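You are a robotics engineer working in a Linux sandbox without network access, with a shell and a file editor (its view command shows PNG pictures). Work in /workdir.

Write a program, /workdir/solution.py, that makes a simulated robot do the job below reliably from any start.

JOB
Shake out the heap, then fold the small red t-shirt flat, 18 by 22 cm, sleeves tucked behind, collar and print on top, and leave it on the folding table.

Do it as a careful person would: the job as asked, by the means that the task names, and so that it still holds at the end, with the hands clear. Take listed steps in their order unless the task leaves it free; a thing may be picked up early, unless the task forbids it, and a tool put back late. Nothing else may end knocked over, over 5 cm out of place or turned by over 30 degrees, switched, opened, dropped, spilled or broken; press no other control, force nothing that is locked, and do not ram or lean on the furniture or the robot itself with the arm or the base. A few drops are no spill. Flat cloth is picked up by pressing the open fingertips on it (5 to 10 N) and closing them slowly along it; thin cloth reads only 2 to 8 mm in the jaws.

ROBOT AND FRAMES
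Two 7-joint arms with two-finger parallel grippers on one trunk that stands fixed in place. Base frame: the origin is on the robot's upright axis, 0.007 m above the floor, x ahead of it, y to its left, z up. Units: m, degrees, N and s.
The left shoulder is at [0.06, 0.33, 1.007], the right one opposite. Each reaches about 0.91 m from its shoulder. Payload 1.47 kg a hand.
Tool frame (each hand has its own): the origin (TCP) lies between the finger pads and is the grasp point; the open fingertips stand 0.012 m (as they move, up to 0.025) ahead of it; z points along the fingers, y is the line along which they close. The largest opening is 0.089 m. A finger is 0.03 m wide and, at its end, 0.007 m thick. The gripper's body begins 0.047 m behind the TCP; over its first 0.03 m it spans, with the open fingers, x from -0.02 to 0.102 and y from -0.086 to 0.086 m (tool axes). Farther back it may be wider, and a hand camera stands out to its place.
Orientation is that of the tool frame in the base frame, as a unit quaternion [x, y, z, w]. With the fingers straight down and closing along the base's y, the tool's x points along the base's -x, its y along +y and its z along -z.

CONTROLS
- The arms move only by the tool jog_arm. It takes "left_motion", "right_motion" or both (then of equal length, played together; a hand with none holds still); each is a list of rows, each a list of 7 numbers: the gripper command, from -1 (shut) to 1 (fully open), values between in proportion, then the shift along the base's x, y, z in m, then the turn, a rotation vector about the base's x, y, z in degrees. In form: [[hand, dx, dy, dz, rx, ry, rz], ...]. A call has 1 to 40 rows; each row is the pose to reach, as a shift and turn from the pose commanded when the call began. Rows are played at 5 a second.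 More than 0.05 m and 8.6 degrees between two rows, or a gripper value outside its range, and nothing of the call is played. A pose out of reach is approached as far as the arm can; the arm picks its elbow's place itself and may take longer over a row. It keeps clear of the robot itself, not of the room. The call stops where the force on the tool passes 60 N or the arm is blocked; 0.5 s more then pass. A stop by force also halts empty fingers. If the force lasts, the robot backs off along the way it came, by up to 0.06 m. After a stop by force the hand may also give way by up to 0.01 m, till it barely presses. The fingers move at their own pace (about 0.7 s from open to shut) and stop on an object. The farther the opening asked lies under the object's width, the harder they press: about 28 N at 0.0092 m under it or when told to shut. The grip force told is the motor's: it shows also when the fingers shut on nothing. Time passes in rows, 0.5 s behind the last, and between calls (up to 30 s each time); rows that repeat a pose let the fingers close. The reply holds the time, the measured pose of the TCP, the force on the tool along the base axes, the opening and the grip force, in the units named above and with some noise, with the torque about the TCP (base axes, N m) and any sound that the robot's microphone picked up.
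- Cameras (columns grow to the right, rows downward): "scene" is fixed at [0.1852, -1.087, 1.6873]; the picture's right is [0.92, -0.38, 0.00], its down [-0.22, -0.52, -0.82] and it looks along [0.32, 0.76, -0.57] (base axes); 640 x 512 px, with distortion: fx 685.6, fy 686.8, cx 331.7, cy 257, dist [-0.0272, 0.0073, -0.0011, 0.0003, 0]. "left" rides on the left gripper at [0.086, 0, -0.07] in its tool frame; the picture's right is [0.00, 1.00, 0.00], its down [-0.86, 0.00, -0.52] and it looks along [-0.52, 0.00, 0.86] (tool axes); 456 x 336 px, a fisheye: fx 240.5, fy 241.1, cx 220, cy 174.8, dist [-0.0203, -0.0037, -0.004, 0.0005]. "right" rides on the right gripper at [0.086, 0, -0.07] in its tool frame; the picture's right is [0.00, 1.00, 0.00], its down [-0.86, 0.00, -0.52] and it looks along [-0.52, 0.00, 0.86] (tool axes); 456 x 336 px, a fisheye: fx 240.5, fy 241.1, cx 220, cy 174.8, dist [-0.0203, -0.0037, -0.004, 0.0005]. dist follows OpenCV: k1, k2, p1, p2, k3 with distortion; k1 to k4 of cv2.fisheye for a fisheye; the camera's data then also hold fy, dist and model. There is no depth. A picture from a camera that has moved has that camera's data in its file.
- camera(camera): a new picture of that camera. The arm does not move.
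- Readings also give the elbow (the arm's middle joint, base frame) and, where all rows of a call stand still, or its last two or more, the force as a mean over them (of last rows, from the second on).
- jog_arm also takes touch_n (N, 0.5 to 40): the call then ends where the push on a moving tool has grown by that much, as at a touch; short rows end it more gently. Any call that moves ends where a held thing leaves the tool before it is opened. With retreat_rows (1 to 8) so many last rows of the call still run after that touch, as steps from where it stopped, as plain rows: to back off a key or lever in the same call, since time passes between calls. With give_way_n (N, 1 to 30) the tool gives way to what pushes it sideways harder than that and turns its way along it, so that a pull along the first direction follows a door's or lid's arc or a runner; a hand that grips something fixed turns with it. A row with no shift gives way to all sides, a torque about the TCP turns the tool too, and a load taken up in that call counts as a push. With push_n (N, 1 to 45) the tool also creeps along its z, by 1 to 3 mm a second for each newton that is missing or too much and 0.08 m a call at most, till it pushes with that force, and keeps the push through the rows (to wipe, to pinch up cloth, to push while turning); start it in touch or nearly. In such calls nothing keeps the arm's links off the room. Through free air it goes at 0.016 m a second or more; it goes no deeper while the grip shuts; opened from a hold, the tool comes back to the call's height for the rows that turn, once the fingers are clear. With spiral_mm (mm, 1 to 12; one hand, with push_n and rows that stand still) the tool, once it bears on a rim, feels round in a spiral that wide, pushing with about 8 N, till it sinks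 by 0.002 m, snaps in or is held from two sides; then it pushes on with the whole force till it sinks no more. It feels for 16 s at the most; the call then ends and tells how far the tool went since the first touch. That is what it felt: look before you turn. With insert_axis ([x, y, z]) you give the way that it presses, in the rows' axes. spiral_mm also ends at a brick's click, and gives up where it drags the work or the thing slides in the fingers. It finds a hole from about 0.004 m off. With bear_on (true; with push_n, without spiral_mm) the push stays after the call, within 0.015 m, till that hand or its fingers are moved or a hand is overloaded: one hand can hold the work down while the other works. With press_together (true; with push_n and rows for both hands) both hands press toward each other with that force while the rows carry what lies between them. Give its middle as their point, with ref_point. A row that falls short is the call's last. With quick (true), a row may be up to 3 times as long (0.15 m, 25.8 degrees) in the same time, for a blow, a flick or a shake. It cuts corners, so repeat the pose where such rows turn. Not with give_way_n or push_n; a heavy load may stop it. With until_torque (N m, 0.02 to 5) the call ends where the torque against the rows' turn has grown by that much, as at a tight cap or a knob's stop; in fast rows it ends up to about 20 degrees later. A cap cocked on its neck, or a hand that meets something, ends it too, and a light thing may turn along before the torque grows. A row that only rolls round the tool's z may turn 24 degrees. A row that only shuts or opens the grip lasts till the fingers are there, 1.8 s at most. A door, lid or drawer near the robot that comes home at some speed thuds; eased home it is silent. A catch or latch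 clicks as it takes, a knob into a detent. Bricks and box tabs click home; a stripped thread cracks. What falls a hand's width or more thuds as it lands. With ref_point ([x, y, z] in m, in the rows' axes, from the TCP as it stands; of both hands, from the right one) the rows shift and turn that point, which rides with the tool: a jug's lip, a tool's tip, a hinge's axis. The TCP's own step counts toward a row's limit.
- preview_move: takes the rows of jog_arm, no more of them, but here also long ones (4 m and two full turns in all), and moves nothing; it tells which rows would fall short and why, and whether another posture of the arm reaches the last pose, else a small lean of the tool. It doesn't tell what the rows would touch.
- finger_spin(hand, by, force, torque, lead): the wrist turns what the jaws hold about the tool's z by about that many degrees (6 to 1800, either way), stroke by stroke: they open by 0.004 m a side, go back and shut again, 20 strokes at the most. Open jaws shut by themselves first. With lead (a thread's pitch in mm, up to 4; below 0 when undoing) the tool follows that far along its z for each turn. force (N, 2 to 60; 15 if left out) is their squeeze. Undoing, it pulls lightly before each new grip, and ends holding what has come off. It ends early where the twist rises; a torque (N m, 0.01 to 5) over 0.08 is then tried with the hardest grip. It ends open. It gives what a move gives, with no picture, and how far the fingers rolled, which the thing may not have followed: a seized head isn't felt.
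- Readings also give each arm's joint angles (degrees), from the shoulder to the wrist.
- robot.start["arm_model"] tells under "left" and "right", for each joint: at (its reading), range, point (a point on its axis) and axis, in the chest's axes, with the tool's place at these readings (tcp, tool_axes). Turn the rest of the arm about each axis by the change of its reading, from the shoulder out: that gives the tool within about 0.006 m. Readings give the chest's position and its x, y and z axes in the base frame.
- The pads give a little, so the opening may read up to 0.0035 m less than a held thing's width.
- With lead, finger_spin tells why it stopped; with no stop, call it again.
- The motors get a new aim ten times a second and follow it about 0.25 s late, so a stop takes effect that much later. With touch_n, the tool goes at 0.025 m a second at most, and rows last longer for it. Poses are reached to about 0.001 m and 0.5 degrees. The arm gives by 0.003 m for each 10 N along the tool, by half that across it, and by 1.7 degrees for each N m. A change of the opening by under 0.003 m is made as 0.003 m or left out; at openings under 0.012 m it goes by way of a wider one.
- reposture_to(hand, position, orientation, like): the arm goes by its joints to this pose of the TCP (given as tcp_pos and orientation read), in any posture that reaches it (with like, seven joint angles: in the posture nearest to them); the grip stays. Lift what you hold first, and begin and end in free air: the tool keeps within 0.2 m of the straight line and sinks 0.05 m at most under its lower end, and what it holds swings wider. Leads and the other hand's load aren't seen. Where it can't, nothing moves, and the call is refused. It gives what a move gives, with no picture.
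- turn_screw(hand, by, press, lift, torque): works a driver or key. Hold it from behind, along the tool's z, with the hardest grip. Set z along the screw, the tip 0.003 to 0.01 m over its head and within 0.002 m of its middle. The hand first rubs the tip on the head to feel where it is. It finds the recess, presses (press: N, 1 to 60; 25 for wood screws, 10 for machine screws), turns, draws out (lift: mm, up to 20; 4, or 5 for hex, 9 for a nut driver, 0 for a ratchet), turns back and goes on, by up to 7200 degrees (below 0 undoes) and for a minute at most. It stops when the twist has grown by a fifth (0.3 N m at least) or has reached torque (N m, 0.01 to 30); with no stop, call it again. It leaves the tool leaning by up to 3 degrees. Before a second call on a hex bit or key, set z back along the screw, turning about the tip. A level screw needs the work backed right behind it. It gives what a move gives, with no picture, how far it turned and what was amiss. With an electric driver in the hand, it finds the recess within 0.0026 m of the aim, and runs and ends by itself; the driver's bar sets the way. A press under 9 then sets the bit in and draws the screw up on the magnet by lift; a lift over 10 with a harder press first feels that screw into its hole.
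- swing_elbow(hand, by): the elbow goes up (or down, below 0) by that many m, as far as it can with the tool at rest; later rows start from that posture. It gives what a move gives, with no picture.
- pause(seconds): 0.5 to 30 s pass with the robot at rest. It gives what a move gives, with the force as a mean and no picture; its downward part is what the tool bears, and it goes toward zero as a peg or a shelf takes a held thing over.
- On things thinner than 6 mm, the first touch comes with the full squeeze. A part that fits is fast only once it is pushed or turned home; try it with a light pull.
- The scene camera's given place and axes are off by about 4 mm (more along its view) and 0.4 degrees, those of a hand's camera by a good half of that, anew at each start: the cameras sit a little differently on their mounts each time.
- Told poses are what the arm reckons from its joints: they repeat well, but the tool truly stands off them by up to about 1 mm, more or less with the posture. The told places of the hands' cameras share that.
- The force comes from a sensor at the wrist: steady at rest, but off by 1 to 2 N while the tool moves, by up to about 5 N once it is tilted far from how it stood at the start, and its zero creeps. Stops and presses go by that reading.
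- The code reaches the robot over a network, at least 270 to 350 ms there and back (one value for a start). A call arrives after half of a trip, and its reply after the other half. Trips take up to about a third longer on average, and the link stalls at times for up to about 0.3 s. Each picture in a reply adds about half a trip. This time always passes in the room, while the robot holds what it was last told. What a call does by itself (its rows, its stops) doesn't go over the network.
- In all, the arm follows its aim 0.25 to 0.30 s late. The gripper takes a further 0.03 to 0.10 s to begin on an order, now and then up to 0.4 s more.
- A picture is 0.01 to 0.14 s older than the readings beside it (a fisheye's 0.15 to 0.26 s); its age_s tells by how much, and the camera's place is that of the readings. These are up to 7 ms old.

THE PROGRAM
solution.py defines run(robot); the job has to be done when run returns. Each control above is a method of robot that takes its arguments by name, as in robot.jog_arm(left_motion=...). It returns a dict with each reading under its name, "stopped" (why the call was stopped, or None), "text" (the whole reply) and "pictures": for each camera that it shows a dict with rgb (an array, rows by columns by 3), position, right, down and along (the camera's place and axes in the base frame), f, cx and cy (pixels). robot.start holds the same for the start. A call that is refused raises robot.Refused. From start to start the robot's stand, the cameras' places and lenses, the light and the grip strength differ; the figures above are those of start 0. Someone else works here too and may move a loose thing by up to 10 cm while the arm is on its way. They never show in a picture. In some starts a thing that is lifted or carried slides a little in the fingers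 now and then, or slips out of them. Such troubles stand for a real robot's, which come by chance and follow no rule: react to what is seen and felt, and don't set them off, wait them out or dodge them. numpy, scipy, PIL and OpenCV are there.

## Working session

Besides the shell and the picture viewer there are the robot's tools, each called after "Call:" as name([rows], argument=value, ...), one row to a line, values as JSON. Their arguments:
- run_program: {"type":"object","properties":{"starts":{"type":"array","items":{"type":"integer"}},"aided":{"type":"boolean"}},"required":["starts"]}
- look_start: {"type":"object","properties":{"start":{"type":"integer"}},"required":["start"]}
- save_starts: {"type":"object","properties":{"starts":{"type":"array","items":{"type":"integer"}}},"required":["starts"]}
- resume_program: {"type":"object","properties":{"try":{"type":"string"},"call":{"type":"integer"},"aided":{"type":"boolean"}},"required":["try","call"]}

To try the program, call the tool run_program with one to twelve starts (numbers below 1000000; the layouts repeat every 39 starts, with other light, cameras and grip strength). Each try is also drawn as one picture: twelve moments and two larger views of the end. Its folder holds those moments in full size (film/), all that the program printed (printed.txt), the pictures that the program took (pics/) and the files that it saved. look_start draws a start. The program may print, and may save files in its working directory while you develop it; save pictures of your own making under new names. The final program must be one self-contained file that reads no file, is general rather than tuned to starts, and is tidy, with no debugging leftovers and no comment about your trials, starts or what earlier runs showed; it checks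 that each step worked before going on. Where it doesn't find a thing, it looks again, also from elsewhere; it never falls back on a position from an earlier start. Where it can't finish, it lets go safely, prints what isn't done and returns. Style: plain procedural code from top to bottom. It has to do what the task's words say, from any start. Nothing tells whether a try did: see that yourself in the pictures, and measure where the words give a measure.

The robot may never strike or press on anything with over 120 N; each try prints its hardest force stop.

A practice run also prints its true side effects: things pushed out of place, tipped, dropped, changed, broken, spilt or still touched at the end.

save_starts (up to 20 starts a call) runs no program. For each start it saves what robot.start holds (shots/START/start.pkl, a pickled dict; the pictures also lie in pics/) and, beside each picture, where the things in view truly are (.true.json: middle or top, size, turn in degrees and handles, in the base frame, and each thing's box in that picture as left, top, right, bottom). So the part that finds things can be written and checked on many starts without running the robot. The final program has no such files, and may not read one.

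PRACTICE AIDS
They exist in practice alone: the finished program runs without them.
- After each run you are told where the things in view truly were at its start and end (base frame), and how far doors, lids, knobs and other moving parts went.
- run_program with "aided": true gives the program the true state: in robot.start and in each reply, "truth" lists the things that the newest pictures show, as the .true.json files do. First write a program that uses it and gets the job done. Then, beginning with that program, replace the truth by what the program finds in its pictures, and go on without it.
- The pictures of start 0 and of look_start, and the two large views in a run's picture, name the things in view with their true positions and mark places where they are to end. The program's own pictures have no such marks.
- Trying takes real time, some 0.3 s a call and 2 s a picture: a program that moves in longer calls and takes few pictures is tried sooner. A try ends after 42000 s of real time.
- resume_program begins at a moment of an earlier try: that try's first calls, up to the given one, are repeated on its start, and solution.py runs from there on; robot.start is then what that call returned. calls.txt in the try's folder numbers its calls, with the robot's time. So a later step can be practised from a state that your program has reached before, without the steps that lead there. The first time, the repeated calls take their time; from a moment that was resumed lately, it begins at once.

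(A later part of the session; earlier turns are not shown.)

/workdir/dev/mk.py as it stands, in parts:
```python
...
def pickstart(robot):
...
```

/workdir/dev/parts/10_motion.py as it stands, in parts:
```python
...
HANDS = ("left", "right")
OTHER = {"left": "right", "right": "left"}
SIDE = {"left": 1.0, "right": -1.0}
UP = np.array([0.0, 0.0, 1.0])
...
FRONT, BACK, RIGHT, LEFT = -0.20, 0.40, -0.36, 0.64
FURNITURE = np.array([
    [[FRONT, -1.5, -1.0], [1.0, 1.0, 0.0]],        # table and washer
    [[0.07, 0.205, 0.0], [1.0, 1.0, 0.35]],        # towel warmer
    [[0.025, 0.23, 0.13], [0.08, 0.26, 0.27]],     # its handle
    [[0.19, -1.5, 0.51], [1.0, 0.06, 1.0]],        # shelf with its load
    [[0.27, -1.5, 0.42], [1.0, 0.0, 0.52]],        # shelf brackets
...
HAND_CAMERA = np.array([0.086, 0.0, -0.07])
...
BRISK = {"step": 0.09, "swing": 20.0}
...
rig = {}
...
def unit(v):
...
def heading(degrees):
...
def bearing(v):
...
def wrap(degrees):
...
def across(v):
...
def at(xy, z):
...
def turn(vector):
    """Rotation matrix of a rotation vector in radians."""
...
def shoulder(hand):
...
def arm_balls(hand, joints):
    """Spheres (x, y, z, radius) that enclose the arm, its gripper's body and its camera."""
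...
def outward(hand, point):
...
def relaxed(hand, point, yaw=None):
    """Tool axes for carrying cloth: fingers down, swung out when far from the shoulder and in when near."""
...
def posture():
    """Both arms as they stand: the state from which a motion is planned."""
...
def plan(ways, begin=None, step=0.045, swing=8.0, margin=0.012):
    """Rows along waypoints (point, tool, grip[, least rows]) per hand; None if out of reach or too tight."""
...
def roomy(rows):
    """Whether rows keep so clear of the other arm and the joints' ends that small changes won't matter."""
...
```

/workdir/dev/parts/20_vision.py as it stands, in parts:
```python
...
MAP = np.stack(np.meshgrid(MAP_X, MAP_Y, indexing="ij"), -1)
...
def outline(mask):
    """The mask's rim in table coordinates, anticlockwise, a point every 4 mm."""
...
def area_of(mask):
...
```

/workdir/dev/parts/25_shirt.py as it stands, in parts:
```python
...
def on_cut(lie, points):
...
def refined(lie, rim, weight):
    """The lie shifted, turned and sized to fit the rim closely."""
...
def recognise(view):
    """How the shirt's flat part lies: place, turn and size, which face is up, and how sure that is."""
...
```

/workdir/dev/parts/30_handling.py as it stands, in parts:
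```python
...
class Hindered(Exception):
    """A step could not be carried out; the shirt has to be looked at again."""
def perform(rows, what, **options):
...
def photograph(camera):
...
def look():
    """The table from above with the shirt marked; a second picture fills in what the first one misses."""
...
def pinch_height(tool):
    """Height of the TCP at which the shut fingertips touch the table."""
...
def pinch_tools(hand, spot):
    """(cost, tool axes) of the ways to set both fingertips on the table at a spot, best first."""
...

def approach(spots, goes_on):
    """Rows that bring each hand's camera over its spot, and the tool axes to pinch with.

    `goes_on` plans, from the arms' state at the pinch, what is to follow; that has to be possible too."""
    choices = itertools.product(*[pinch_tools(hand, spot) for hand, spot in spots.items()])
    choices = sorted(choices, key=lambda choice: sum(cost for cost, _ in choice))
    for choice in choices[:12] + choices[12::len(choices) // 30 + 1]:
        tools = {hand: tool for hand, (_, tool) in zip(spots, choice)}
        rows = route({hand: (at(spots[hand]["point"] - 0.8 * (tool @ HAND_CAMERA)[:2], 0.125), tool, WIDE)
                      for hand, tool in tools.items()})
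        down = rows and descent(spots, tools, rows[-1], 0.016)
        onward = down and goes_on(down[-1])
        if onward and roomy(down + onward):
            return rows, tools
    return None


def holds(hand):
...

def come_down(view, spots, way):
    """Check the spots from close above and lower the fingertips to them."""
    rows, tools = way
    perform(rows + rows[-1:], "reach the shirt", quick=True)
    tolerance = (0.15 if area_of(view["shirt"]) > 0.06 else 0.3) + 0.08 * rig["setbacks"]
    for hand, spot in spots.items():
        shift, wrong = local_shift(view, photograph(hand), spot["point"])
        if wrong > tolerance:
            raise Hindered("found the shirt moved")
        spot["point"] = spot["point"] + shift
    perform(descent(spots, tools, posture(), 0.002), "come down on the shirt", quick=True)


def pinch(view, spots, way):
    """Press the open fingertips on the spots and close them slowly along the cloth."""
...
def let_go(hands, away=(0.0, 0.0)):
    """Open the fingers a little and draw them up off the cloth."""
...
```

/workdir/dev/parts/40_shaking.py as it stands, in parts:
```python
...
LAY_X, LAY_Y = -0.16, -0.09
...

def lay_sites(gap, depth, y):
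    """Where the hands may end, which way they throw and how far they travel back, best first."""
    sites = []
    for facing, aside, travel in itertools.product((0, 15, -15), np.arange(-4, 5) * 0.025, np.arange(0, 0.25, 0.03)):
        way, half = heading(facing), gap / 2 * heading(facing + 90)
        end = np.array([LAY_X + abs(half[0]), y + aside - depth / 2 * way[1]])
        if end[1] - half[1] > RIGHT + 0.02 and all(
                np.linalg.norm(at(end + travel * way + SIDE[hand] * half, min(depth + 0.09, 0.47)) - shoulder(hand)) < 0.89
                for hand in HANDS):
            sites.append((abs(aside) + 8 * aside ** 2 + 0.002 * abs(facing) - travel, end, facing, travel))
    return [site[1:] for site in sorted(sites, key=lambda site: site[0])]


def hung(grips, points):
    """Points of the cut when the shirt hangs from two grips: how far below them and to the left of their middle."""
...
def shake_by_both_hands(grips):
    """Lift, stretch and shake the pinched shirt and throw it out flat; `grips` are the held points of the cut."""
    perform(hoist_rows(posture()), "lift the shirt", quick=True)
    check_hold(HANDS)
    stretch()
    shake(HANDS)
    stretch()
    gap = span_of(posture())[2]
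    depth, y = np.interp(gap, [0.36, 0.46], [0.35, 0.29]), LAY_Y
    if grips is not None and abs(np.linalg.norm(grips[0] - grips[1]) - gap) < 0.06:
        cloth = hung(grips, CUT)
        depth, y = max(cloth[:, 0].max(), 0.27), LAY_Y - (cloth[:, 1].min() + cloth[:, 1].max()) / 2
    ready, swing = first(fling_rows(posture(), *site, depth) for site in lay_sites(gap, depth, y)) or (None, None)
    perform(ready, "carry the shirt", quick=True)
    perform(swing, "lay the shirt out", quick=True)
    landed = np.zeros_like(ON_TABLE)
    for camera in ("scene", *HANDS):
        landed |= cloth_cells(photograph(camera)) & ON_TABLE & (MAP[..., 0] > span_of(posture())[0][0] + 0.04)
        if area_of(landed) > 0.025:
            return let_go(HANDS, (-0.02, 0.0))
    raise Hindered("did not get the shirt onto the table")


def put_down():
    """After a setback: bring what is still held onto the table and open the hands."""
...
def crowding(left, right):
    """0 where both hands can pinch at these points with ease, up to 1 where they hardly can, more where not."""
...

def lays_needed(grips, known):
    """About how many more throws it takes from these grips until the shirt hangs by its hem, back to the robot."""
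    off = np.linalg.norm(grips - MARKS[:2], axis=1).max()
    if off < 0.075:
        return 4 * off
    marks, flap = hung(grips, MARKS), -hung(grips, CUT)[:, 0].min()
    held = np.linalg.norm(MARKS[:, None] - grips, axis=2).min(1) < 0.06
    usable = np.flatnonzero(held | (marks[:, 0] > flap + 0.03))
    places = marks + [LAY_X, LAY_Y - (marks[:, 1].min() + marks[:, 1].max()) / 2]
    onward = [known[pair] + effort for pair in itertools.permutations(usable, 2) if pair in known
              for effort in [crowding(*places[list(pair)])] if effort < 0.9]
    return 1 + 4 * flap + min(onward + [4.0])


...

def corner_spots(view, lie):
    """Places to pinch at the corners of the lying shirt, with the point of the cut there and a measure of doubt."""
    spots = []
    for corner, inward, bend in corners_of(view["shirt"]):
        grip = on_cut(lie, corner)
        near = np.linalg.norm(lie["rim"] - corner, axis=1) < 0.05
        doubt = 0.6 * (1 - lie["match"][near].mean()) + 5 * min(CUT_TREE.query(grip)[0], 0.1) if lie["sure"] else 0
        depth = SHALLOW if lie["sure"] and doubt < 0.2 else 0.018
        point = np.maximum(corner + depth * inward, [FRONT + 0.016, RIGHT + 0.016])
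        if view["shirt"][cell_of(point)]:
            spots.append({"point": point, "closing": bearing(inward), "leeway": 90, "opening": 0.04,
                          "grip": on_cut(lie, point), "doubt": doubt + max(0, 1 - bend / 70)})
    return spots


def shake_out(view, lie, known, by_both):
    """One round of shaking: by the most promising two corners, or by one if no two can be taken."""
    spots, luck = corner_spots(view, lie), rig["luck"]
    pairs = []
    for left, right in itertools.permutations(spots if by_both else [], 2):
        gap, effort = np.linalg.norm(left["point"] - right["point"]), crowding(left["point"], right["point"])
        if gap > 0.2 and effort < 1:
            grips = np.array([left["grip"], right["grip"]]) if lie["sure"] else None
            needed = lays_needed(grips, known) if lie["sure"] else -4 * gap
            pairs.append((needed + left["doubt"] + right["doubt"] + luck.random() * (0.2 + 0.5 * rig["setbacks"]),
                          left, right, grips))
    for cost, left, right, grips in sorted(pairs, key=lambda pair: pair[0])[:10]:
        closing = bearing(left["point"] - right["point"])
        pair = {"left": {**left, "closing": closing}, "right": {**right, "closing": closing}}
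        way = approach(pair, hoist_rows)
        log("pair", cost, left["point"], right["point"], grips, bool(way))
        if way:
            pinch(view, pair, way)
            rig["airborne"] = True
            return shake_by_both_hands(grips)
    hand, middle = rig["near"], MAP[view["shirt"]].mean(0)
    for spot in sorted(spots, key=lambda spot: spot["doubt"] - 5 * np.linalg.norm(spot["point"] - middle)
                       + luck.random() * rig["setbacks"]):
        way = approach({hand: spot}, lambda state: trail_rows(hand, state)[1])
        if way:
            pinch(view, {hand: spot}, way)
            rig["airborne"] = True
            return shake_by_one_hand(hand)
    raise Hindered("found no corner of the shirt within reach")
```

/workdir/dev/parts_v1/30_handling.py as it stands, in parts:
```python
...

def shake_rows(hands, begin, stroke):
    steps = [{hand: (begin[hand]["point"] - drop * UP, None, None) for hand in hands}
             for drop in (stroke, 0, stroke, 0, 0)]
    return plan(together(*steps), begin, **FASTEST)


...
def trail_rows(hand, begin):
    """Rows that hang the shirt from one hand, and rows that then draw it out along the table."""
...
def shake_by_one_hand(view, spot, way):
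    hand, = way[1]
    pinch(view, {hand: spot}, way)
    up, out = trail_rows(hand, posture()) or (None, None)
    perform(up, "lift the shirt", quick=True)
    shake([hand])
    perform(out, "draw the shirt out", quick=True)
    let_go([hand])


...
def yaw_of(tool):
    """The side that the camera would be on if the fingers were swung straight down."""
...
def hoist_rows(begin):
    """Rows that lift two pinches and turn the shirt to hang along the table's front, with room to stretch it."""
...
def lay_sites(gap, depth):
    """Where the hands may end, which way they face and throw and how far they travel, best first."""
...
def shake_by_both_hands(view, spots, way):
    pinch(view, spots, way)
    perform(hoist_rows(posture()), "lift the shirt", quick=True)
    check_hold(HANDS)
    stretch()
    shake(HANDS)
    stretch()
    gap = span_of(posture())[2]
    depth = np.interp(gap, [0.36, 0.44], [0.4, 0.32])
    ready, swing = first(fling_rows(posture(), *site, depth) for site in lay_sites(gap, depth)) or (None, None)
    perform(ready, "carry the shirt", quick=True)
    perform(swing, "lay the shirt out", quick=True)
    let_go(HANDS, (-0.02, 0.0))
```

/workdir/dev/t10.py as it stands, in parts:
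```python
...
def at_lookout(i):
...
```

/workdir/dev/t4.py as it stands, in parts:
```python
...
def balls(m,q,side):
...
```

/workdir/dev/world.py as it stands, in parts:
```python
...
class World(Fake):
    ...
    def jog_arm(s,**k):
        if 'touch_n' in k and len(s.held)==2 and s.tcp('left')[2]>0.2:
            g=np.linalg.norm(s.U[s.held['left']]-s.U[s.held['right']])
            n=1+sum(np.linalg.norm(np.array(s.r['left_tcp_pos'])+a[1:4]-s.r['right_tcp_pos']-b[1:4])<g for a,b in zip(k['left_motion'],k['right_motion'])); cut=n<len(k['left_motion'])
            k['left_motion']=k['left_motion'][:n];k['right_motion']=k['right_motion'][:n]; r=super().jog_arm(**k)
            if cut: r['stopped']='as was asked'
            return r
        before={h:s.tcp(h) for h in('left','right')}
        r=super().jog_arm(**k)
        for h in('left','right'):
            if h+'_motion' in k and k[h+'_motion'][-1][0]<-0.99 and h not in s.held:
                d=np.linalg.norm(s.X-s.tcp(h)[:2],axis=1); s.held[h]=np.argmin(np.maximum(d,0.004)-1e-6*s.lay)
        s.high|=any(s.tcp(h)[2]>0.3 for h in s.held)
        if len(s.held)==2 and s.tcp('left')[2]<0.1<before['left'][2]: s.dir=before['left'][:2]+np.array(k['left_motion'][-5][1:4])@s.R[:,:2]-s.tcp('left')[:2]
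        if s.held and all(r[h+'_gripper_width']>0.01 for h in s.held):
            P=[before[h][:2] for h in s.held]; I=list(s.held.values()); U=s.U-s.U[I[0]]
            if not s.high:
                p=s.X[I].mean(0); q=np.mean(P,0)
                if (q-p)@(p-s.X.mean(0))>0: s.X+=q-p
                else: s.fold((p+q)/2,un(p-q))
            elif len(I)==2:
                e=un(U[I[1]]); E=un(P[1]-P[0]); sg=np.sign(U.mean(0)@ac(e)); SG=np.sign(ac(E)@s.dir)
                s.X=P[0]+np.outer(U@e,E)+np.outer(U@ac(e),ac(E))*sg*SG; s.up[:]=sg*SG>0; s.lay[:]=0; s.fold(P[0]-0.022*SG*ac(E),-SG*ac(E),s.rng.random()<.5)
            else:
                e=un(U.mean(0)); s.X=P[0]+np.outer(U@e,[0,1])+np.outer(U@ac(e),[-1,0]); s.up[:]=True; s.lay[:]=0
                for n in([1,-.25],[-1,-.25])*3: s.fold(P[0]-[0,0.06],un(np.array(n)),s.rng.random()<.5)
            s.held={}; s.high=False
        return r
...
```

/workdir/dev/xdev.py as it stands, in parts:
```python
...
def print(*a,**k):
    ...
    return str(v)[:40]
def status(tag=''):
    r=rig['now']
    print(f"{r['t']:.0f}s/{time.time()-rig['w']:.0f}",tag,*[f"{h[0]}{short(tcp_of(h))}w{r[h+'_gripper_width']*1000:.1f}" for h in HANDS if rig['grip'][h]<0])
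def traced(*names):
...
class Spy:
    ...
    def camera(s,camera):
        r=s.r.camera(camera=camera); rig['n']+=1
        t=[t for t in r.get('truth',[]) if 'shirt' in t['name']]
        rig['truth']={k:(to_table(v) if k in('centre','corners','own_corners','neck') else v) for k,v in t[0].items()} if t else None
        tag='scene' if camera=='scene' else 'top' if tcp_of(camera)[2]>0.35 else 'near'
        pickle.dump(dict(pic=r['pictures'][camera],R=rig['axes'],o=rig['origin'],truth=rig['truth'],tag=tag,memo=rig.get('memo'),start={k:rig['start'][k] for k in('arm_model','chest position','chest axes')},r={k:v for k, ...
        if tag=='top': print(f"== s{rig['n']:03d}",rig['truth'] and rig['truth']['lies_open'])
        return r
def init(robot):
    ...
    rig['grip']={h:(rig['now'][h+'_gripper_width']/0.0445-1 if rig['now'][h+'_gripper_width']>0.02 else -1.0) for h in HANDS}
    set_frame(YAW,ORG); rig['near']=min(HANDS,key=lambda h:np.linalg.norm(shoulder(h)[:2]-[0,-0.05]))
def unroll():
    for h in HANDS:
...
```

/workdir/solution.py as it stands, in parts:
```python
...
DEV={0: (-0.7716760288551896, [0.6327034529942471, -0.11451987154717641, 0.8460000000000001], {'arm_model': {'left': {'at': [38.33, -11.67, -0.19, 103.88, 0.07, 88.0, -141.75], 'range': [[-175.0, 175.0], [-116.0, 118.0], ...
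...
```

```bash
cd /workdir/dev; python3 - <<'EOF'
s=open('parts/30_handling.py').read()
s=s.replace("def approach(spots, goes_on):","def approach(spots, goes_on, begin=None, tries=12):")
s=s.replace("choices[:12] + choices[12::len(choices) // 30 + 1]","choices[:tries] + choices[tries::len(choices) // (2 * tries) + 1]")
s=s.replace("for hand, tool in tools.items()})","for hand, tool in tools.items()}, begin)")
s=s.replace('''def come_down(view, spots, way):
    """Check the spots from close above and lower the fingertips to them."""
    rows, tools = way
''','''def come_down(view, spots, way):
    """Check the spots from close above and lower the fingertips to them."""
    if not way:
        raise Hindered("found no safe way to reach the shirt")
    rows, tools = way
''')
s=s.replace('''(0.15 if area_of(view["shirt"]) > 0.06 else 0.3)''','''(0.3 if area_of(view["shirt"]) < 0.06 or holds(rig["near"]) else 0.15)''')
open('parts/30_handling.py','w').write(s)
s=open('parts/40_shaking.py').read()
a=s.index('MARKS ='); b=s.index('def shake_rows')
s=s[:a]+'HEM_CORNERS = np.multiply(HALF_CUT["hem"], [[1, 1], [1, -1]])\n\n\n'+s[b:]
a=s.index('def lays_needed'); b=s.index('def corner_spots')
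s=s[:a]+'''def throws_needed(grips):
    """About how many throws have to follow one by these grips, until each hand has had its own hem corner."""
    off = np.linalg.norm(grips - HEM_CORNERS, axis=1).max()
    if off < 0.08:
        return 4 * off
    flap = -hung(grips, CUT)[:, 0].min()
    held = np.linalg.norm(HEM_CORNERS[:, None] - grips, axis=2).min(1) < 0.07
    hidden = ~held & (hung(grips, HEM_CORNERS)[:, 0] < flap + 0.03)
    return 2 - held[HANDS.index(rig["far"])] + hidden.sum() + 4 * flap


'''+s[b:]
a=s.index('def shake_out')
s=s[:a]+'''def making_way(begin, spot):
    """Rows that carry the near hand's pinch round to where it lets the far hand reach its spot."""
    near, far = rig["near"], rig["far"]
    held = begin[near]["point"][:2]
    start = bearing(held - spot["point"])
    radius = np.clip(0.75 * np.linalg.norm(held - spot["point"]), 0.21, 0.3)
    for angle in sorted(SIDE[near] * np.array([-20, 10, 40, 70]), key=lambda angle: abs(angle - start)):
        arc = [at(spot["point"] + radius * heading(angle), 0.11) for angle in np.linspace(start, angle, 4)[1:]]
        if arc[-1][1] > RIGHT and crowding(**{near: arc[-1][:2], far: spot["point"]}) < 0.6:
            rows = plan({near: [(at(held - 0.01 * heading(outward(near, held)), 0.07), None, None)]
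                         + [(point, relaxed(near, point), None) for point in arc]}, begin, step=0.06, swing=20)
            if rows and approach({far: spot}, hoist_rows, rows[-1], tries=4):
                return rows
    return None


def pinch_pair(view, pair):
    """Pinch two corners, at once or one after the other; False, with nothing moved, if neither can be done."""
    near, far = rig["near"], rig["far"]
    way = crowding(pair["left"]["point"], pair["right"]["point"]) < 0.7 and approach(pair, hoist_rows)
    if way:
        pinch(view, pair, way)
        return True
    way = approach({near: pair[near]}, lambda state: making_way(state, pair[far]), tries=2)
    if way:
        pinch(view, {near: pair[near]}, way)
        perform(making_way(posture(), pair[far]), "make way for the other hand", quick=True)
        pinch(view, {far: pair[far]}, approach({far: pair[far]}, hoist_rows))
    return bool(way)


def shake_out(view, lie, by_both):
    """One round of shaking: by the most promising two corners, or by one if no two can be taken."""
    spots, luck = corner_spots(view, lie), rig["luck"]
    reachable = [[spot for spot in spots if by_both and pinch_tools(hand, spot)] for hand in HANDS]
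    pairs = []
    for left, right in itertools.product(*reachable):
        gap = np.linalg.norm(left["point"] - right["point"])
        if gap > 0.2:
            grips = np.array([left["grip"], right["grip"]]) if lie["sure"] else None
            cost = throws_needed(grips) if lie["sure"] else -4 * gap
            cost += left["doubt"] + right["doubt"] + 0.3 * min(1, crowding(left["point"], right["point"]))
            pairs.append((cost + luck.random() * (0.15 + 0.5 * rig["setbacks"]), left, right, grips))
    for cost, left, right, grips in sorted(pairs, key=lambda pair: pair[0])[:8]:
        closing = bearing(left["point"] - right["point"])
        log("pair", cost, left["point"], right["point"], grips)
        if pinch_pair(view, {"left": {**left, "closing": closing}, "right": {**right, "closing": closing}}):
            return shake_by_both_hands(grips)
    hand, middle = rig["near"], MAP[view["shirt"]].mean(0)
    for spot in sorted(spots, key=lambda spot: spot["doubt"] - 5 * np.linalg.norm(spot["point"] - middle)
                       + luck.random() * rig["setbacks"]):
        way = approach({hand: spot}, lambda state: trail_rows(hand, state)[1])
        if way:
            pinch(view, {hand: spot}, way)
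            return shake_by_one_hand(hand)
    raise Hindered("found no corner of the shirt within reach")
'''
s=s.replace('''    perform(up, "lift the shirt", quick=True)
''','''    perform(up, "lift the shirt", quick=True)
    rig["airborne"] = True
''').replace('''    perform(hoist_rows(posture()), "lift the shirt", quick=True)
''','''    perform(hoist_rows(posture()), "lift the shirt", quick=True)
    rig["airborne"] = True
''')
s=s.replace('''def lay_sites(gap, depth, y):''','''def lay_sites(gap, depth, y, last):''')
s=s.replace('''            sites.append((abs(aside) + 8 * aside ** 2 + 0.002 * abs(facing) - travel, end, facing, travel))''',
'''            beyond = np.linalg.norm(end + SIDE[rig["near"]] * half - shoulder(rig["far"])[:2]) - 0.8
            cost = 4 * abs(aside) + 0.02 * abs(facing) if last else 8 * aside ** 2 + 0.003 * abs(facing) + 2 * max(beyond, 0)
            sites.append((cost - travel, end, facing, travel))''')
s=s.replace('''    depth, y = np.interp(gap, [0.36, 0.46], [0.35, 0.29]), LAY_Y
''','''    depth, y, last = np.interp(gap, [0.36, 0.46], [0.35, 0.29]), LAY_Y, False
''').replace('''        cloth = hung(grips, CUT)
''','''        cloth, last = hung(grips, CUT), throws_needed(grips) < 1
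''').replace("lay_sites(gap, depth, y))","lay_sites(gap, depth, y, last))")
open('parts/40_shaking.py','w').write(s)
EOF
cat > parts/50_folding.py <<'EOF'


# ---------------------------------------------------------------- folding

WIDTH, HEIGHT = 0.18, 0.22


def carry_rows(spots, begin):
    """Rows that carry pinched cloth over in an arc, the wrists leaning ahead so that its edge falls forward."""
    for ease in (1.0, 0.6, 0.3, 0.0):
        ways = {}
        for hand, spot in spots.items():
            point, tool, travel = begin[hand]["point"], begin[hand]["tool"], spot["travel"]
            leans = np.degrees(np.arcsin(-tool[:2, 2] @ unit(travel)))
            roll = np.radians(ease * max(spot["lean"] - leans, 0)) * at(across(unit(travel)), 0)
            end = at(point[:2] + travel, pinch_height(turn(roll) @ tool) + spot["layers"])
            ways[hand] = [(point + share * (end - point) + 2 * spot["apex"] * np.sqrt(share * (1 - share)) * UP,
                           turn(share * roll) @ tool, None) for share in (0.06, 0.2, 0.4, 0.6, 0.8, 0.94, 1.0)]
        rows = plan(ways, begin, step=0.03, margin=0.006)
        if rows and (ease == 0 or roomy(rows)):
            rig["ease"] = ease
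            return rows
    return None


def carry(view, spots):
    """Fold the cloth at the spots over by their travel; False, with nothing moved, if the arms can't."""
    way = approach(spots, lambda state: carry_rows(spots, state))
    log("carry", {hand: (spot["point"], spot["travel"]) for hand, spot in spots.items()}, bool(way) or rig["why"])
    if way:
        pinch(view, spots, way)
        perform(carry_rows(spots, posture()), "fold the cloth over")
        log("ease", rig["ease"], [(round(bearing(tool[:2, 1])), round(np.degrees(np.arccos(-tool[2, 2])))) for tool in way[1].values()])
        let_go(spots, 0.03 * unit(sum(spot["travel"] for spot in spots.values())))
    return bool(way)


def flap_spots(view, lie, side):
    """Where to pinch what stands out at one side of the fold's width: at the sleeve and at the hem."""
    rim = outline(view["shirt"])
    along, aside = (on_cut(lie, rim) * lie["size"]).T
    outward_way = side * heading(lie["angle"] + 90)
    spots = []
    for part, slant in ((along > 0.2, 0.0), (along < 0.16, 0.15)):
        tip = np.argmax(np.where(part, side * aside - slant * along, -1))
        excess = side * aside[tip] - WIDTH / 2
        inward = unit(MAP[view["shirt"] & (np.linalg.norm(MAP - rim[tip], axis=-1) < 0.04)].mean(0) - rim[tip])
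        point = np.maximum(rim[tip] + FOLD_DEPTH * inward, [FRONT + 0.016, RIGHT + 0.016])
        reach = (point - lie["hem"]) @ outward_way - WIDTH / 2
        if excess > 0.018:
            spots.append({"point": point, "closing": lie["angle"] + FOLD_CLOSING, "leeway": 90, "opening": 0.035, "excess": excess,
                          "travel": -max(2 * reach - 0.012, excess + 0.01) * outward_way,
                          "apex": 0.01 + 0.5 * reach, "lean": 45, "layers": 0.012})
    return spots


def fold_side(view, spots):
    """Fold a side in with both hands, or else its widest part with one."""
    options = [dict(zip(HANDS, pair)) for pair in itertools.permutations(spots, 2)]
    options.sort(key=lambda pair: crowding(pair["left"]["point"], pair["right"]["point"]))
    options = options if BOTH else []
    options += [{hand: spot} for spot in sorted(spots, key=lambda spot: -spot["excess"])
                for hand in (rig["near"], rig["far"])]
    if not any(carry(view, option) for option in options):
        raise Hindered("could not reach the shirt's side")


def fold_in_half(view, lie):
    way = heading(lie["angle"])
    along, aside = (on_cut(lie, MAP[view["shirt"]]) * lie["size"]).T
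    top, neck = along.max(), along[np.abs(aside) < 0.012].max() - NECK_DEPTH
    travel = 2 * (neck - (top - HEIGHT)) - 0.02
    spot = {"point": lie["hem"] + neck * way, "closing": lie["angle"] + 90, "leeway": 60, "opening": 0.035,
            "travel": -travel * way, "apex": APEX, "lean": 55, "layers": 0.012}
    if not any(carry(view, {hand: spot}) for hand in (rig["near"], rig["far"])):
        raise Hindered("could not reach the collar")


def slide(view, point, travel):
    """Press the open fingertips on the cloth and draw all of it along the table."""
    hand = rig["near"]
    spots = {hand: {"point": point, "closing": bearing(travel) + 90, "leeway": 40, "opening": 0.085}}

    def drawing(state):
        return plan({hand: [(None, None, None, 5), (state[hand]["point"] + at(travel, 0), None, None)]},
                    state, step=0.012, margin=-1)
    come_down(view, spots, approach(spots, drawing))
    perform(drawing(posture()), "slide the shirt", push_n=4, insert_axis=[0, 0, -1])
    let_go([hand])
EOF
cat > e11.py <<'EOF'
traced('pinch','stretch','let_go')
def run(robot):
    global RELEASE,SHALLOW,FOLD_DEPTH,FOLD_CLOSING,BOTH,NECK_DEPTH,APEX
    pickstart(robot); k=list(DEV).index(NO)
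    RELEASE=(0.04,0.07)[k%2]; SHALLOW=(0.008,0.008,0.016)[k%3]; FOLD_DEPTH=(0.008,0.015)[k//2%2]; FOLD_CLOSING=(0,90)[k//3%2]; BOTH=k%4<3; NECK_DEPTH=(0.004,0.015)[k%2]; APEX=(0.03,0.06,0.11)[k%3]
    log('variant',NO,dict(rel=RELEASE,sh=SHALLOW,fd=FOLD_DEPTH,fc=FOLD_CLOSING,both=BOTH,nd=NECK_DEPTH,ap=APEX))
    try: main()
    except Exception:
        import traceback; print(traceback.format_exc())
def main():
    unroll(); shaken=False; lie=None; folds=0; halved=False
    while rig['now']['t']<330:
        try:
            v=look()
            if area_of(v['shirt'])<0.005: return print('GONE')
            if halved:
                photograph('scene'); P=MAP[v['shirt']]; log('rect',np.array(cv2.minAreaRect(P.astype('f4'))[1]))
                if halved>1: return
                halved=2; slide(v,np.array([P[:,0].max()-0.04,P[:,1].mean()]),np.array([0.08,0])); continue
            if not folds:
                lie=recognise(v); upper=on_cut(lie,lie['rim'])[:,0]>0.06
                log('lie',lie['score'],lie['sure'],'up' if lie['face_up'] else 'down',wrap(lie['angle']),lie['size'],'area',area_of(v['shirt']),'match',lie['match'][upper].mean())
                if lie['face_up'] or abs(wrap(lie['angle']))>25 or area_of(v['shirt'])<0.108:
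                    if rig['now']['t']>250: return
                    shake_out(v,lie,shaken); shaken=True; rig.update(setbacks=0,airborne=False); continue
            else:
                rim=outline(v['shirt']); lie=refined(lie,rim,(on_cut(lie,rim)[:,0]>0.05)*1.0) if folds==1 else lie; log('lie',lie['hem'],lie['angle'])
            rig['memo']={k:lie[k] for k in('hem','angle','size')}
            sides=sorted((flap_spots(v,lie,s) for s in(1,-1)),key=lambda sp:-max([s['excess'] for s in sp],default=0))
            log('excess',[[s['excess'] for s in sp] for sp in sides]); folds+=1
            if sides[0] and folds<7: fold_side(v,sides[0])
            else: fold_in_half(v,lie); halved=1
            rig['setbacks']=0
        except Hindered as e:
            log('HINDERED',str(e),rig.get('why')); rig['setbacks']+=1
            if rig['setbacks']>5: return
            try: put_down()
            except Hindered as e: log('HINDERED again',str(e),rig.get('why'))
            rig['airborne']=False
EOF
python3 - <<'EOF'
s=open('xdev.py').read()
s=s.replace("def status(","def log(*a): print('  ',*map(short,a))\ndef status(")
s=s.replace("-[0,-0.05]))\n","-[0,-0.05])); rig.update(far=OTHER[rig['near']],setbacks=0,airborne=False,why=None,luck=np.random.default_rng(0))\n")
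s=s.replace("print(f\"== s{rig['n']:03d}\",","print(f\"== s{rig['n']:03d} {r['t']:.0f}s\",")
open('xdev.py','w').write(s)
s=open('world.py').read()
s=s.replace("if (q-p)@(p-s.X.mean(0))>0: s.X+=q-p","if np.linalg.norm(q-p)<0.012: pass\n                elif (q-p)@(p-s.X.mean(0))>0: s.X+=q-p")
open('world.py','w').write(s)
EOF
python3 mk.py e11.py 0 1 2 3 4 5 6 7 8 10 11 20; (time python3 world.py 0 2 3 7 8 11) 2>&1 | grep -v '^$' & (python3 world.py 1 4 5 6 10 20); wait; cat /tmp/fake/w_start3/log.txt; grep -c pair /tmp/fake/w_start*/log.txt | tr '\n' ' '; grep -H -e HINDER -e Error /tmp/fake/w_start*/log.txt | cut -c16-150
```

```text
real	1m44.525s
user	1m43.550s
sys	0m1.938s
   variant 3 {rel:0.070 sh:0.008 fd:0.015 fc:90 both:False nd:0.015 ap:0.030}
== s001 7s 0.18
   lie 0.203 False down 75.278 0.993 area 0.025 match 0.434
13s/0 pinch l[-0.025, -0.064, 0.042]w3.0
22s/1 let_go l[-0.07, -0.29, 0.165]w28.0
== s003 24s 0.26
   lie 0.317 False down 165.975 1.000 area 0.035 match 0.023
   pair -1.278 [-0.139, 0.001] [-0.068, -0.32] None
31s/1 pinch l[-0.139, 0.001, 0.042]w3.0 r[-0.068, -0.322, 0.045]w3.0
35s/1 stretch l[-0.11, 0.134, 0.43]w3.0 r[-0.11, -0.254, 0.43]w3.0
38s/1 stretch l[-0.11, 0.143, 0.43]w3.0 r[-0.11, -0.263, 0.43]w3.0
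44s/1 let_go l[-0.18, 0.111, 0.19]w28.0 r[-0.18, -0.291, 0.19]w28.0
== s007 46s 0.73
   lie 1.162 True up 81.508 0.971 area 0.100 match 0.661
   pair 2.562 [0.017, -0.289] [-0.115, 0.124] [[0.009, -0.148], [0.41, 0.049]]
   pair 2.739 [0.143, -0.011] [-0.115, 0.124] [[0.312, -0.234], [0.41, 0.049]]
   pair 2.848 [0.143, -0.011] [-0.164, 0.104] [[0.312, -0.234], [0.382, 0.096]]
   pair 2.980 [0.096, -0.071] [-0.115, 0.124] [[0.243, -0.195], [0.41, 0.049]]
   pair 3.085 [0.096, -0.071] [-0.164, 0.104] [[0.243, -0.195], [0.382, 0.096]]
   pair 3.631 [0.017, -0.289] [-0.164, 0.104] [[0.009, -0.148], [0.382, 0.096]]
   pair 4.378 [-0.164, 0.104] [-0.164, -0.255] [[0.382, 0.096], [0.016, 0.042]]
53s/4 pinch l[-0.164, 0.106, 0.042]w3.0 r[-0.166, -0.257, 0.045]w3.0
56s/4 stretch l[-0.11, 0.131, 0.43]w3.0 r[-0.11, -0.251, 0.43]w3.0
59s/4 stretch l[-0.11, 0.141, 0.43]w3.0 r[-0.11, -0.261, 0.43]w3.0
65s/4 let_go l[-0.18, 0.116, 0.19]w28.0 r[-0.18, -0.281, 0.19]w28.0
== s011 67s 0.75
   lie 1.076 True up 81.786 0.971 area 0.103 match 0.673
   pair 2.651 [0.025, -0.277] [-0.108, 0.136] [[0.009, -0.146], [0.41, 0.05]]
   pair 2.846 [0.151, 0.004] [-0.108, 0.136] [[0.313, -0.234], [0.41, 0.05]]
   pair 2.905 [0.151, 0.004] [-0.164, 0.113] [[0.313, -0.234], [0.378, 0.104]]
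   pair 3.010 [0.102, -0.058] [-0.108, 0.136] [[0.243, -0.193], [0.41, 0.05]]
   pair 3.084 [0.102, -0.058] [-0.164, 0.113] [[0.243, -0.193], [0.378, 0.104]]
   pair 3.750 [0.025, -0.277] [-0.164, 0.113] [[0.009, -0.146], [0.378, 0.104]]
   pair 4.391 [-0.164, 0.113] [-0.164, -0.241] [[0.378, 0.104], [0.017, 0.052]]
69s/6 pinch
   HINDERED found no safe way to come down on the sh (right reach [-0.181, -0.246, 0.105])
  reposture right [194.4, -28.3, -148.7, 94.0, -1.3, 34.2, -26.9] [ 55. -23.  -0. 120.  -0.  83.   0.] 69.2
    -> [55.0, -23.1, -0.0, 120.2, -0.0, 82.9, 0.0] 69.2 None
  reposture left [-1.9, -32.7, -9.1, 146.0, -5.6, 101.5, -0.5] [ -1.   3.   7.  57. -15. 110.  51.] 69.2
    -> [-1.1, 2.8, 6.8, 57.1, -15.3, 110.3, 51.2] 69.2 None
== s014 69s 0.75
   lie 1.076 True up 81.786 0.971 area 0.103 match 0.673
   pair 2.875 [0.025, -0.277] [-0.108, 0.136] [[0.009, -0.146], [0.41, 0.05]]
   pair 2.886 [0.151, 0.004] [-0.108, 0.136] [[0.313, -0.234], [0.41, 0.05]]
   pair 3.126 [0.102, -0.058] [-0.108, 0.136] [[0.243, -0.193], [0.41, 0.05]]
   pair 3.231 [0.151, 0.004] [-0.164, 0.113] [[0.313, -0.234], [0.378, 0.104]]
76s/11 pinch l[0.153, 0.004, 0.046]w3.0 r[-0.166, 0.115, 0.045]w3.0
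80s/11 stretch l[-0.11, 0.127, 0.43]w3.0 r[-0.11, -0.247, 0.43]w3.0
82s/11 stretch l[-0.11, 0.136, 0.43]w3.0 r[-0.11, -0.256, 0.43]w3.0
88s/11 let_go l[-0.18, 0.187, 0.19]w28.0 r[-0.18, -0.201, 0.19]w28.0
== s018 90s 0.89
   lie 1.371 True up -170.817 0.968 area 0.121 match 0.702
   pair 1.478 [0.142, 0.151] [-0.163, 0.185] [[0.009, -0.148], [0.314, -0.233]]
   pair 1.683 [0.142, 0.151] [-0.09, 0.157] [[0.009, -0.148], [0.244, -0.192]]
   pair 2.119 [0.187, -0.132] [-0.09, -0.262] [[0.01, 0.149], [0.313, 0.235]]
97s/12 pinch l[0.189, -0.132, 0.042]w3.0 r[-0.09, -0.264, 0.046]w3.0
101s/12 stretch l[-0.11, 0.104, 0.43]w3.0 r[-0.11, -0.224, 0.43]w3.0
104s/12 stretch l[-0.11, 0.113, 0.43]w3.0 r[-0.11, -0.233, 0.43]w3.0
110s/12 let_go l[-0.18, 0.06, 0.19]w28.0 r[-0.18, -0.281, 0.19]w28.0
== s022 112s 0.96
   lie 1.391 True down -73.827 0.967 area 0.131 match 0.969
   pair 0.531 [0.116, 0.138] [-0.155, 0.058] [[0.007, 0.146], [0.008, -0.147]]
   pair 1.211 [-0.155, 0.058] [-0.154, -0.249] [[0.008, -0.147], [0.314, -0.234]]
118s/13 pinch l[-0.157, 0.058, 0.042]w3.0 r[-0.154, -0.251, 0.045]w3.0
121s/13 stretch l[-0.11, 0.105, 0.43]w3.0 r[-0.11, -0.225, 0.43]w3.0
124s/13 stretch l[-0.11, 0.114, 0.43]w3.0 r[-0.11, -0.234, 0.43]w3.0
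130s/13 let_go l[-0.18, 0.061, 0.19]w28.0 r[-0.18, -0.282, 0.19]w28.0
== s026 132s 0.96
   lie 1.382 True down -74.329 0.967 area 0.131 match 0.970
   pair 0.475 [0.116, 0.137] [-0.156, 0.059] [[0.007, 0.144], [0.009, -0.147]]
   pair 1.233 [-0.156, 0.059] [-0.137, -0.172] [[0.009, -0.147], [0.244, -0.194]]
139s/14 pinch l[-0.156, 0.059, 0.042]w3.0 r[-0.137, -0.172, 0.045]w3.0
142s/14 stretch l[-0.11, 0.065, 0.43]w3.0 r[-0.11, -0.185, 0.43]w3.0
145s/14 stretch l[-0.11, 0.075, 0.43]w3.0 r[-0.11, -0.195, 0.43]w3.0
150s/15 let_go l[-0.18, 0.106, 0.19]w28.0 r[-0.18, -0.159, 0.19]w28.0
== s030 152s 0.96
   lie 1.302 True down -78.412 0.967 area 0.131 match 0.956
   pair 0.523 [0.118, 0.161] [-0.158, 0.104] [[0.007, 0.146], [0.008, -0.145]]
   pair 1.418 [-0.158, 0.104] [-0.157, -0.131] [[0.008, -0.145], [0.246, -0.193]]
159s/16 pinch l[-0.16, 0.106, 0.042]w3.0 r[-0.159, -0.131, 0.045]w3.0
162s/16 stretch l[-0.11, 0.068, 0.43]w3.0 r[-0.11, -0.188, 0.43]w3.0
165s/16 stretch l[-0.11, 0.077, 0.43]w3.0 r[-0.11, -0.197, 0.43]w3.0
171s/16 let_go l[-0.18, 0.107, 0.19]w28.0 r[-0.18, -0.162, 0.19]w28.0
== s034 173s 0.96
   lie 1.311 True down -78.510 0.967 area 0.131 match 0.956
   pair 0.492 [0.122, 0.158] [-0.155, 0.104] [[0.009, 0.147], [0.006, -0.144]]
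   pair 1.297 [-0.155, 0.104] [-0.156, -0.13] [[0.006, -0.144], [0.244, -0.193]]
179s/17 pinch l[-0.157, 0.106, 0.042]w3.0 r[-0.156, -0.13, 0.045]w3.0
183s/17 stretch l[-0.11, 0.068, 0.43]w3.0 r[-0.11, -0.188, 0.43]w3.0
185s/17 stretch l[-0.11, 0.077, 0.43]w3.0 r[-0.11, -0.197, 0.43]w3.0
191s/17 let_go l[-0.18, 0.108, 0.19]w28.0 r[-0.18, -0.161, 0.19]w28.0
== s038 193s 0.96
   lie 1.290 True down -79.060 0.967 area 0.131 match 0.948
   pair 0.430 [0.121, 0.153] [-0.158, 0.101] [[0.01, 0.147], [0.008, -0.146]]
   pair 1.378 [-0.158, 0.101] [-0.158, -0.132] [[0.008, -0.146], [0.244, -0.192]]
200s/18 pinch l[-0.16, 0.103, 0.042]w3.0 r[-0.158, -0.132, 0.045]w3.0
203s/18 stretch l[-0.11, 0.067, 0.43]w3.0 r[-0.11, -0.187, 0.43]w3.0
206s/18 stretch l[-0.11, 0.076, 0.43]w3.0 r[-0.11, -0.196, 0.43]w3.0
212s/18 let_go l[-0.18, 0.109, 0.19]w28.0 r[-0.18, -0.158, 0.19]w28.0
== s042 214s 0.95
   lie 1.292 True down -79.922 0.967 area 0.131 match 0.939
   pair 0.531 [0.12, 0.155] [-0.155, 0.106] [[0.007, 0.145], [0.006, -0.144]]
   pair 1.355 [-0.155, 0.106] [-0.159, -0.127] [[0.006, -0.144], [0.244, -0.19]]
220s/19 pinch l[-0.157, 0.108, 0.042]w3.0 r[-0.161, -0.127, 0.045]w3.0
223s/19 stretch l[-0.11, 0.067, 0.43]w3.0 r[-0.11, -0.187, 0.43]w3.0
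226s/19 stretch l[-0.11, 0.077, 0.43]w3.0 r[-0.11, -0.197, 0.43]w3.0
232s/19 let_go l[-0.18, 0.11, 0.19]w28.0 r[-0.18, -0.158, 0.19]w28.0
== s046 234s 0.96
   lie 1.314 True down -78.536 0.967 area 0.131 match 0.958
   pair 0.502 [0.119, 0.16] [-0.157, 0.104] [[0.007, 0.146], [0.007, -0.145]]
   pair 1.372 [-0.157, 0.104] [-0.157, -0.128] [[0.007, -0.145], [0.243, -0.192]]
240s/20 pinch l[-0.159, 0.106, 0.042]w3.0 r[-0.159, -0.128, 0.045]w3.0
244s/20 stretch l[-0.11, 0.067, 0.43]w3.0 r[-0.11, -0.187, 0.43]w3.0
247s/20 stretch l[-0.11, 0.076, 0.43]w3.0 r[-0.11, -0.196, 0.43]w3.0
252s/20 let_go l[-0.18, 0.108, 0.19]w28.0 r[-0.18, -0.159, 0.19]w28.0
== s050 254s 0.96
   lie 1.317 True down -78.507 0.967 area 0.131 match 0.962
/tmp/fake/w_start0/log.txt:2 /tmp/fake/w_start1/log.txt:0 /tmp/fake/w_start10/log.txt:22 /tmp/fake/w_start11/log.txt:0 /tmp/fake/w_start2/log.txt:0 /tmp/fake/w_start20/log.txt:112 /tmp/fake/w_start3/log.txt:36 /tmp/fake/w_start4/log.txt:13 /tmp/fake/w_start5/log.txt:1 /tmp/fake/w_start6/log.txt:3 /tmp/fake/w_start7/log.txt:40 /tmp/fake/w_start8/log.txt:11 rt0/log.txt:   HINDERED did not get the shirt onto the table (left room [0.08, 0.121, 0.318])
rt1/log.txt:   HINDERED found no corner of the shirt within reac (arms [-0.13, -0.005, 0.293])
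rt1/log.txt:   HINDERED found no corner of the shirt within reac (arms [-0.1, 0.027, 0.124])
rt1/log.txt:   HINDERED found no corner of the shirt within reac (arms [-0.1, 0.027, 0.124])
rt1/log.txt:   HINDERED found no corner of the shirt within reac (arms [-0.13, -0.005, 0.293])
rt1/log.txt:   HINDERED found no corner of the shirt within reac (arms [-0.1, 0.027, 0.124])
rt1/log.txt:   HINDERED found no corner of the shirt within reac (arms [-0.1, 0.05, 0.045])
rt3/log.txt:   HINDERED found no safe way to come down on the sh (right reach [-0.181, -0.246, 0.105])
rt4/log.txt:   HINDERED found no safe way to come down on the sh (left reach [-0.158, -0.174, 0.105])
rt4/log.txt:   HINDERED found no safe way to lift the shirt (left room [-0.13, 0.16, 0.43])
rt4/log.txt:   HINDERED found no safe way to lift the shirt (left room [-0.13, 0.16, 0.43])
rt5/log.txt:   HINDERED did not get the shirt onto the table (left room [0.144, 0.167, 0.284])
rt5/log.txt:   HINDERED found no safe way to look at the table (left room [-0.07, 0.16, 0.37])
rt5/log.txt:   HINDERED found no safe way to look at the table (left room [-0.07, 0.16, 0.37])
rt5/log.txt:   HINDERED found no safe way to look at the table (left room [-0.07, 0.16, 0.37])
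rt5/log.txt:   HINDERED found no safe way to look at the table (left room [-0.07, 0.16, 0.37])
rt5/log.txt:   HINDERED found no safe way to look at the table (left room [-0.07, 0.16, 0.37])
rt7/log.txt:   HINDERED found no safe way to carry the shirt (left reach [-0.159, -0.002, 0.085])
rt8/log.txt:   HINDERED did not get the shirt onto the table (left room [0.039, 0.128, 0.232])
```

```bash
cd /workdir/dev; cat > t12.py <<'EOF'
from t10 import *
import collections
RELEASE=0.04
def which(balls):
    c=balls[:,None,:3]; o=np.maximum(np.maximum(FURNITURE[:,0]-c,c-FURNITURE[:,1]),0); g=np.linalg.norm(o,axis=2)-balls[:,3:]
    return (*map(int,np.unravel_index(g.argmin(),g.shape)),round(g.min(),3))
for i in (3,5):
  at_lookout(i); rig['far']='right'
  for p in ((0.12,0.10),(0.12,0.14),(0.12,0.17),(0.05,0.17),(0.2,0.13)):
    sp=dict(point=np.array(p),closing=0,leeway=90,opening=0.04); best=[]
    for c,T in pinch_tools('left',sp):
        q=posture()['left']['joints']; g=[]
        for P in (at(sp['point']-0.8*(T@HAND_CAMERA)[:2],0.125),at(p,0.03)):
            r=plan({'left':[(P,T,1)]},margin=-1,**BRISK)
            g.append(which(arm_balls('left',r[-1]['left']['joints'])) if r else (0,0,-1))
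        best.append((min(x[2] for x in g),round(yaw_of(T)),round(np.degrees(np.arcsin(T[2,0]))),round(c),g))
    best.sort(reverse=True); print(i,p,sum(b[0]>0.016 for b in best),len(best),str(best[:2]).replace('np.float64',''))
EOF
python3 t12.py
```

```text
3 (0.12, 0.1) 32 119 [((0.05), 105, 42, 79, [(17, 1, (0.077)), (16, 0, (0.05))]), ((0.05), 90, 42, 65, [(17, 1, (0.076)), (16, 0, (0.05))])]
3 (0.12, 0.14) 11 119 [((0.041), 105, 52, 83, [(17, 1, (0.043)), (16, 0, (0.041))]), ((0.041), 90, 52, 69, [(17, 1, (0.043)), (16, 0, (0.041))])]
3 (0.12, 0.17) 0 119 [((0.013), 105, 52, 80, [(17, 1, (0.013)), (17, 1, (0.014))]), ((0.013), 90, 52, 67, [(17, 1, (0.013)), (17, 1, (0.014))])]
3 (0.05, 0.17) 6 119 [((0.018), 90, 52, 68, [(17, 1, (0.018)), (17, 1, (0.019))]), ((0.018), 75, 52, 63, [(17, 1, (0.018)), (17, 1, (0.02))])]
3 (0.2, 0.13) 13 111 [((0.041), 90, 52, 68, [(15, 5, (0.048)), (15, 0, (0.041))]), ((0.041), 75, 52, 63, [(17, 1, (0.053)), (16, 0, (0.041))])]
5 (0.12, 0.1) 30 117 [((0.05), 90, 42, 69, [(17, 1, (0.076)), (15, 0, (0.05))]), ((0.05), 75, 42, 63, [(17, 1, (0.077)), (15, 0, (0.05))])]
5 (0.12, 0.14) 10 120 [((0.041), 90, 52, 73, [(17, 1, (0.043)), (15, 0, (0.041))]), ((0.041), 75, 52, 67, [(17, 1, (0.043)), (15, 0, (0.041))])]
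5 (0.12, 0.17) 0 116 [((0.013), 105, 52, 85, [(17, 1, (0.013)), (17, 1, (0.014))]), ((0.013), 90, 52, 72, [(17, 1, (0.013)), (17, 1, (0.014))])]
5 (0.05, 0.17) 6 126 [((0.018), 90, 52, 73, [(17, 1, (0.018)), (17, 1, (0.019))]), ((0.018), 75, 52, 67, [(17, 1, (0.018)), (17, 1, (0.02))])]
5 (0.2, 0.13) 10 92 [((0.041), 75, 52, 66, [(17, 1, (0.053)), (15, 0, (0.041))]), ((0.041), 60, 52, 62, [(17, 1, (0.052)), (15, 0, (0.041))])]
```

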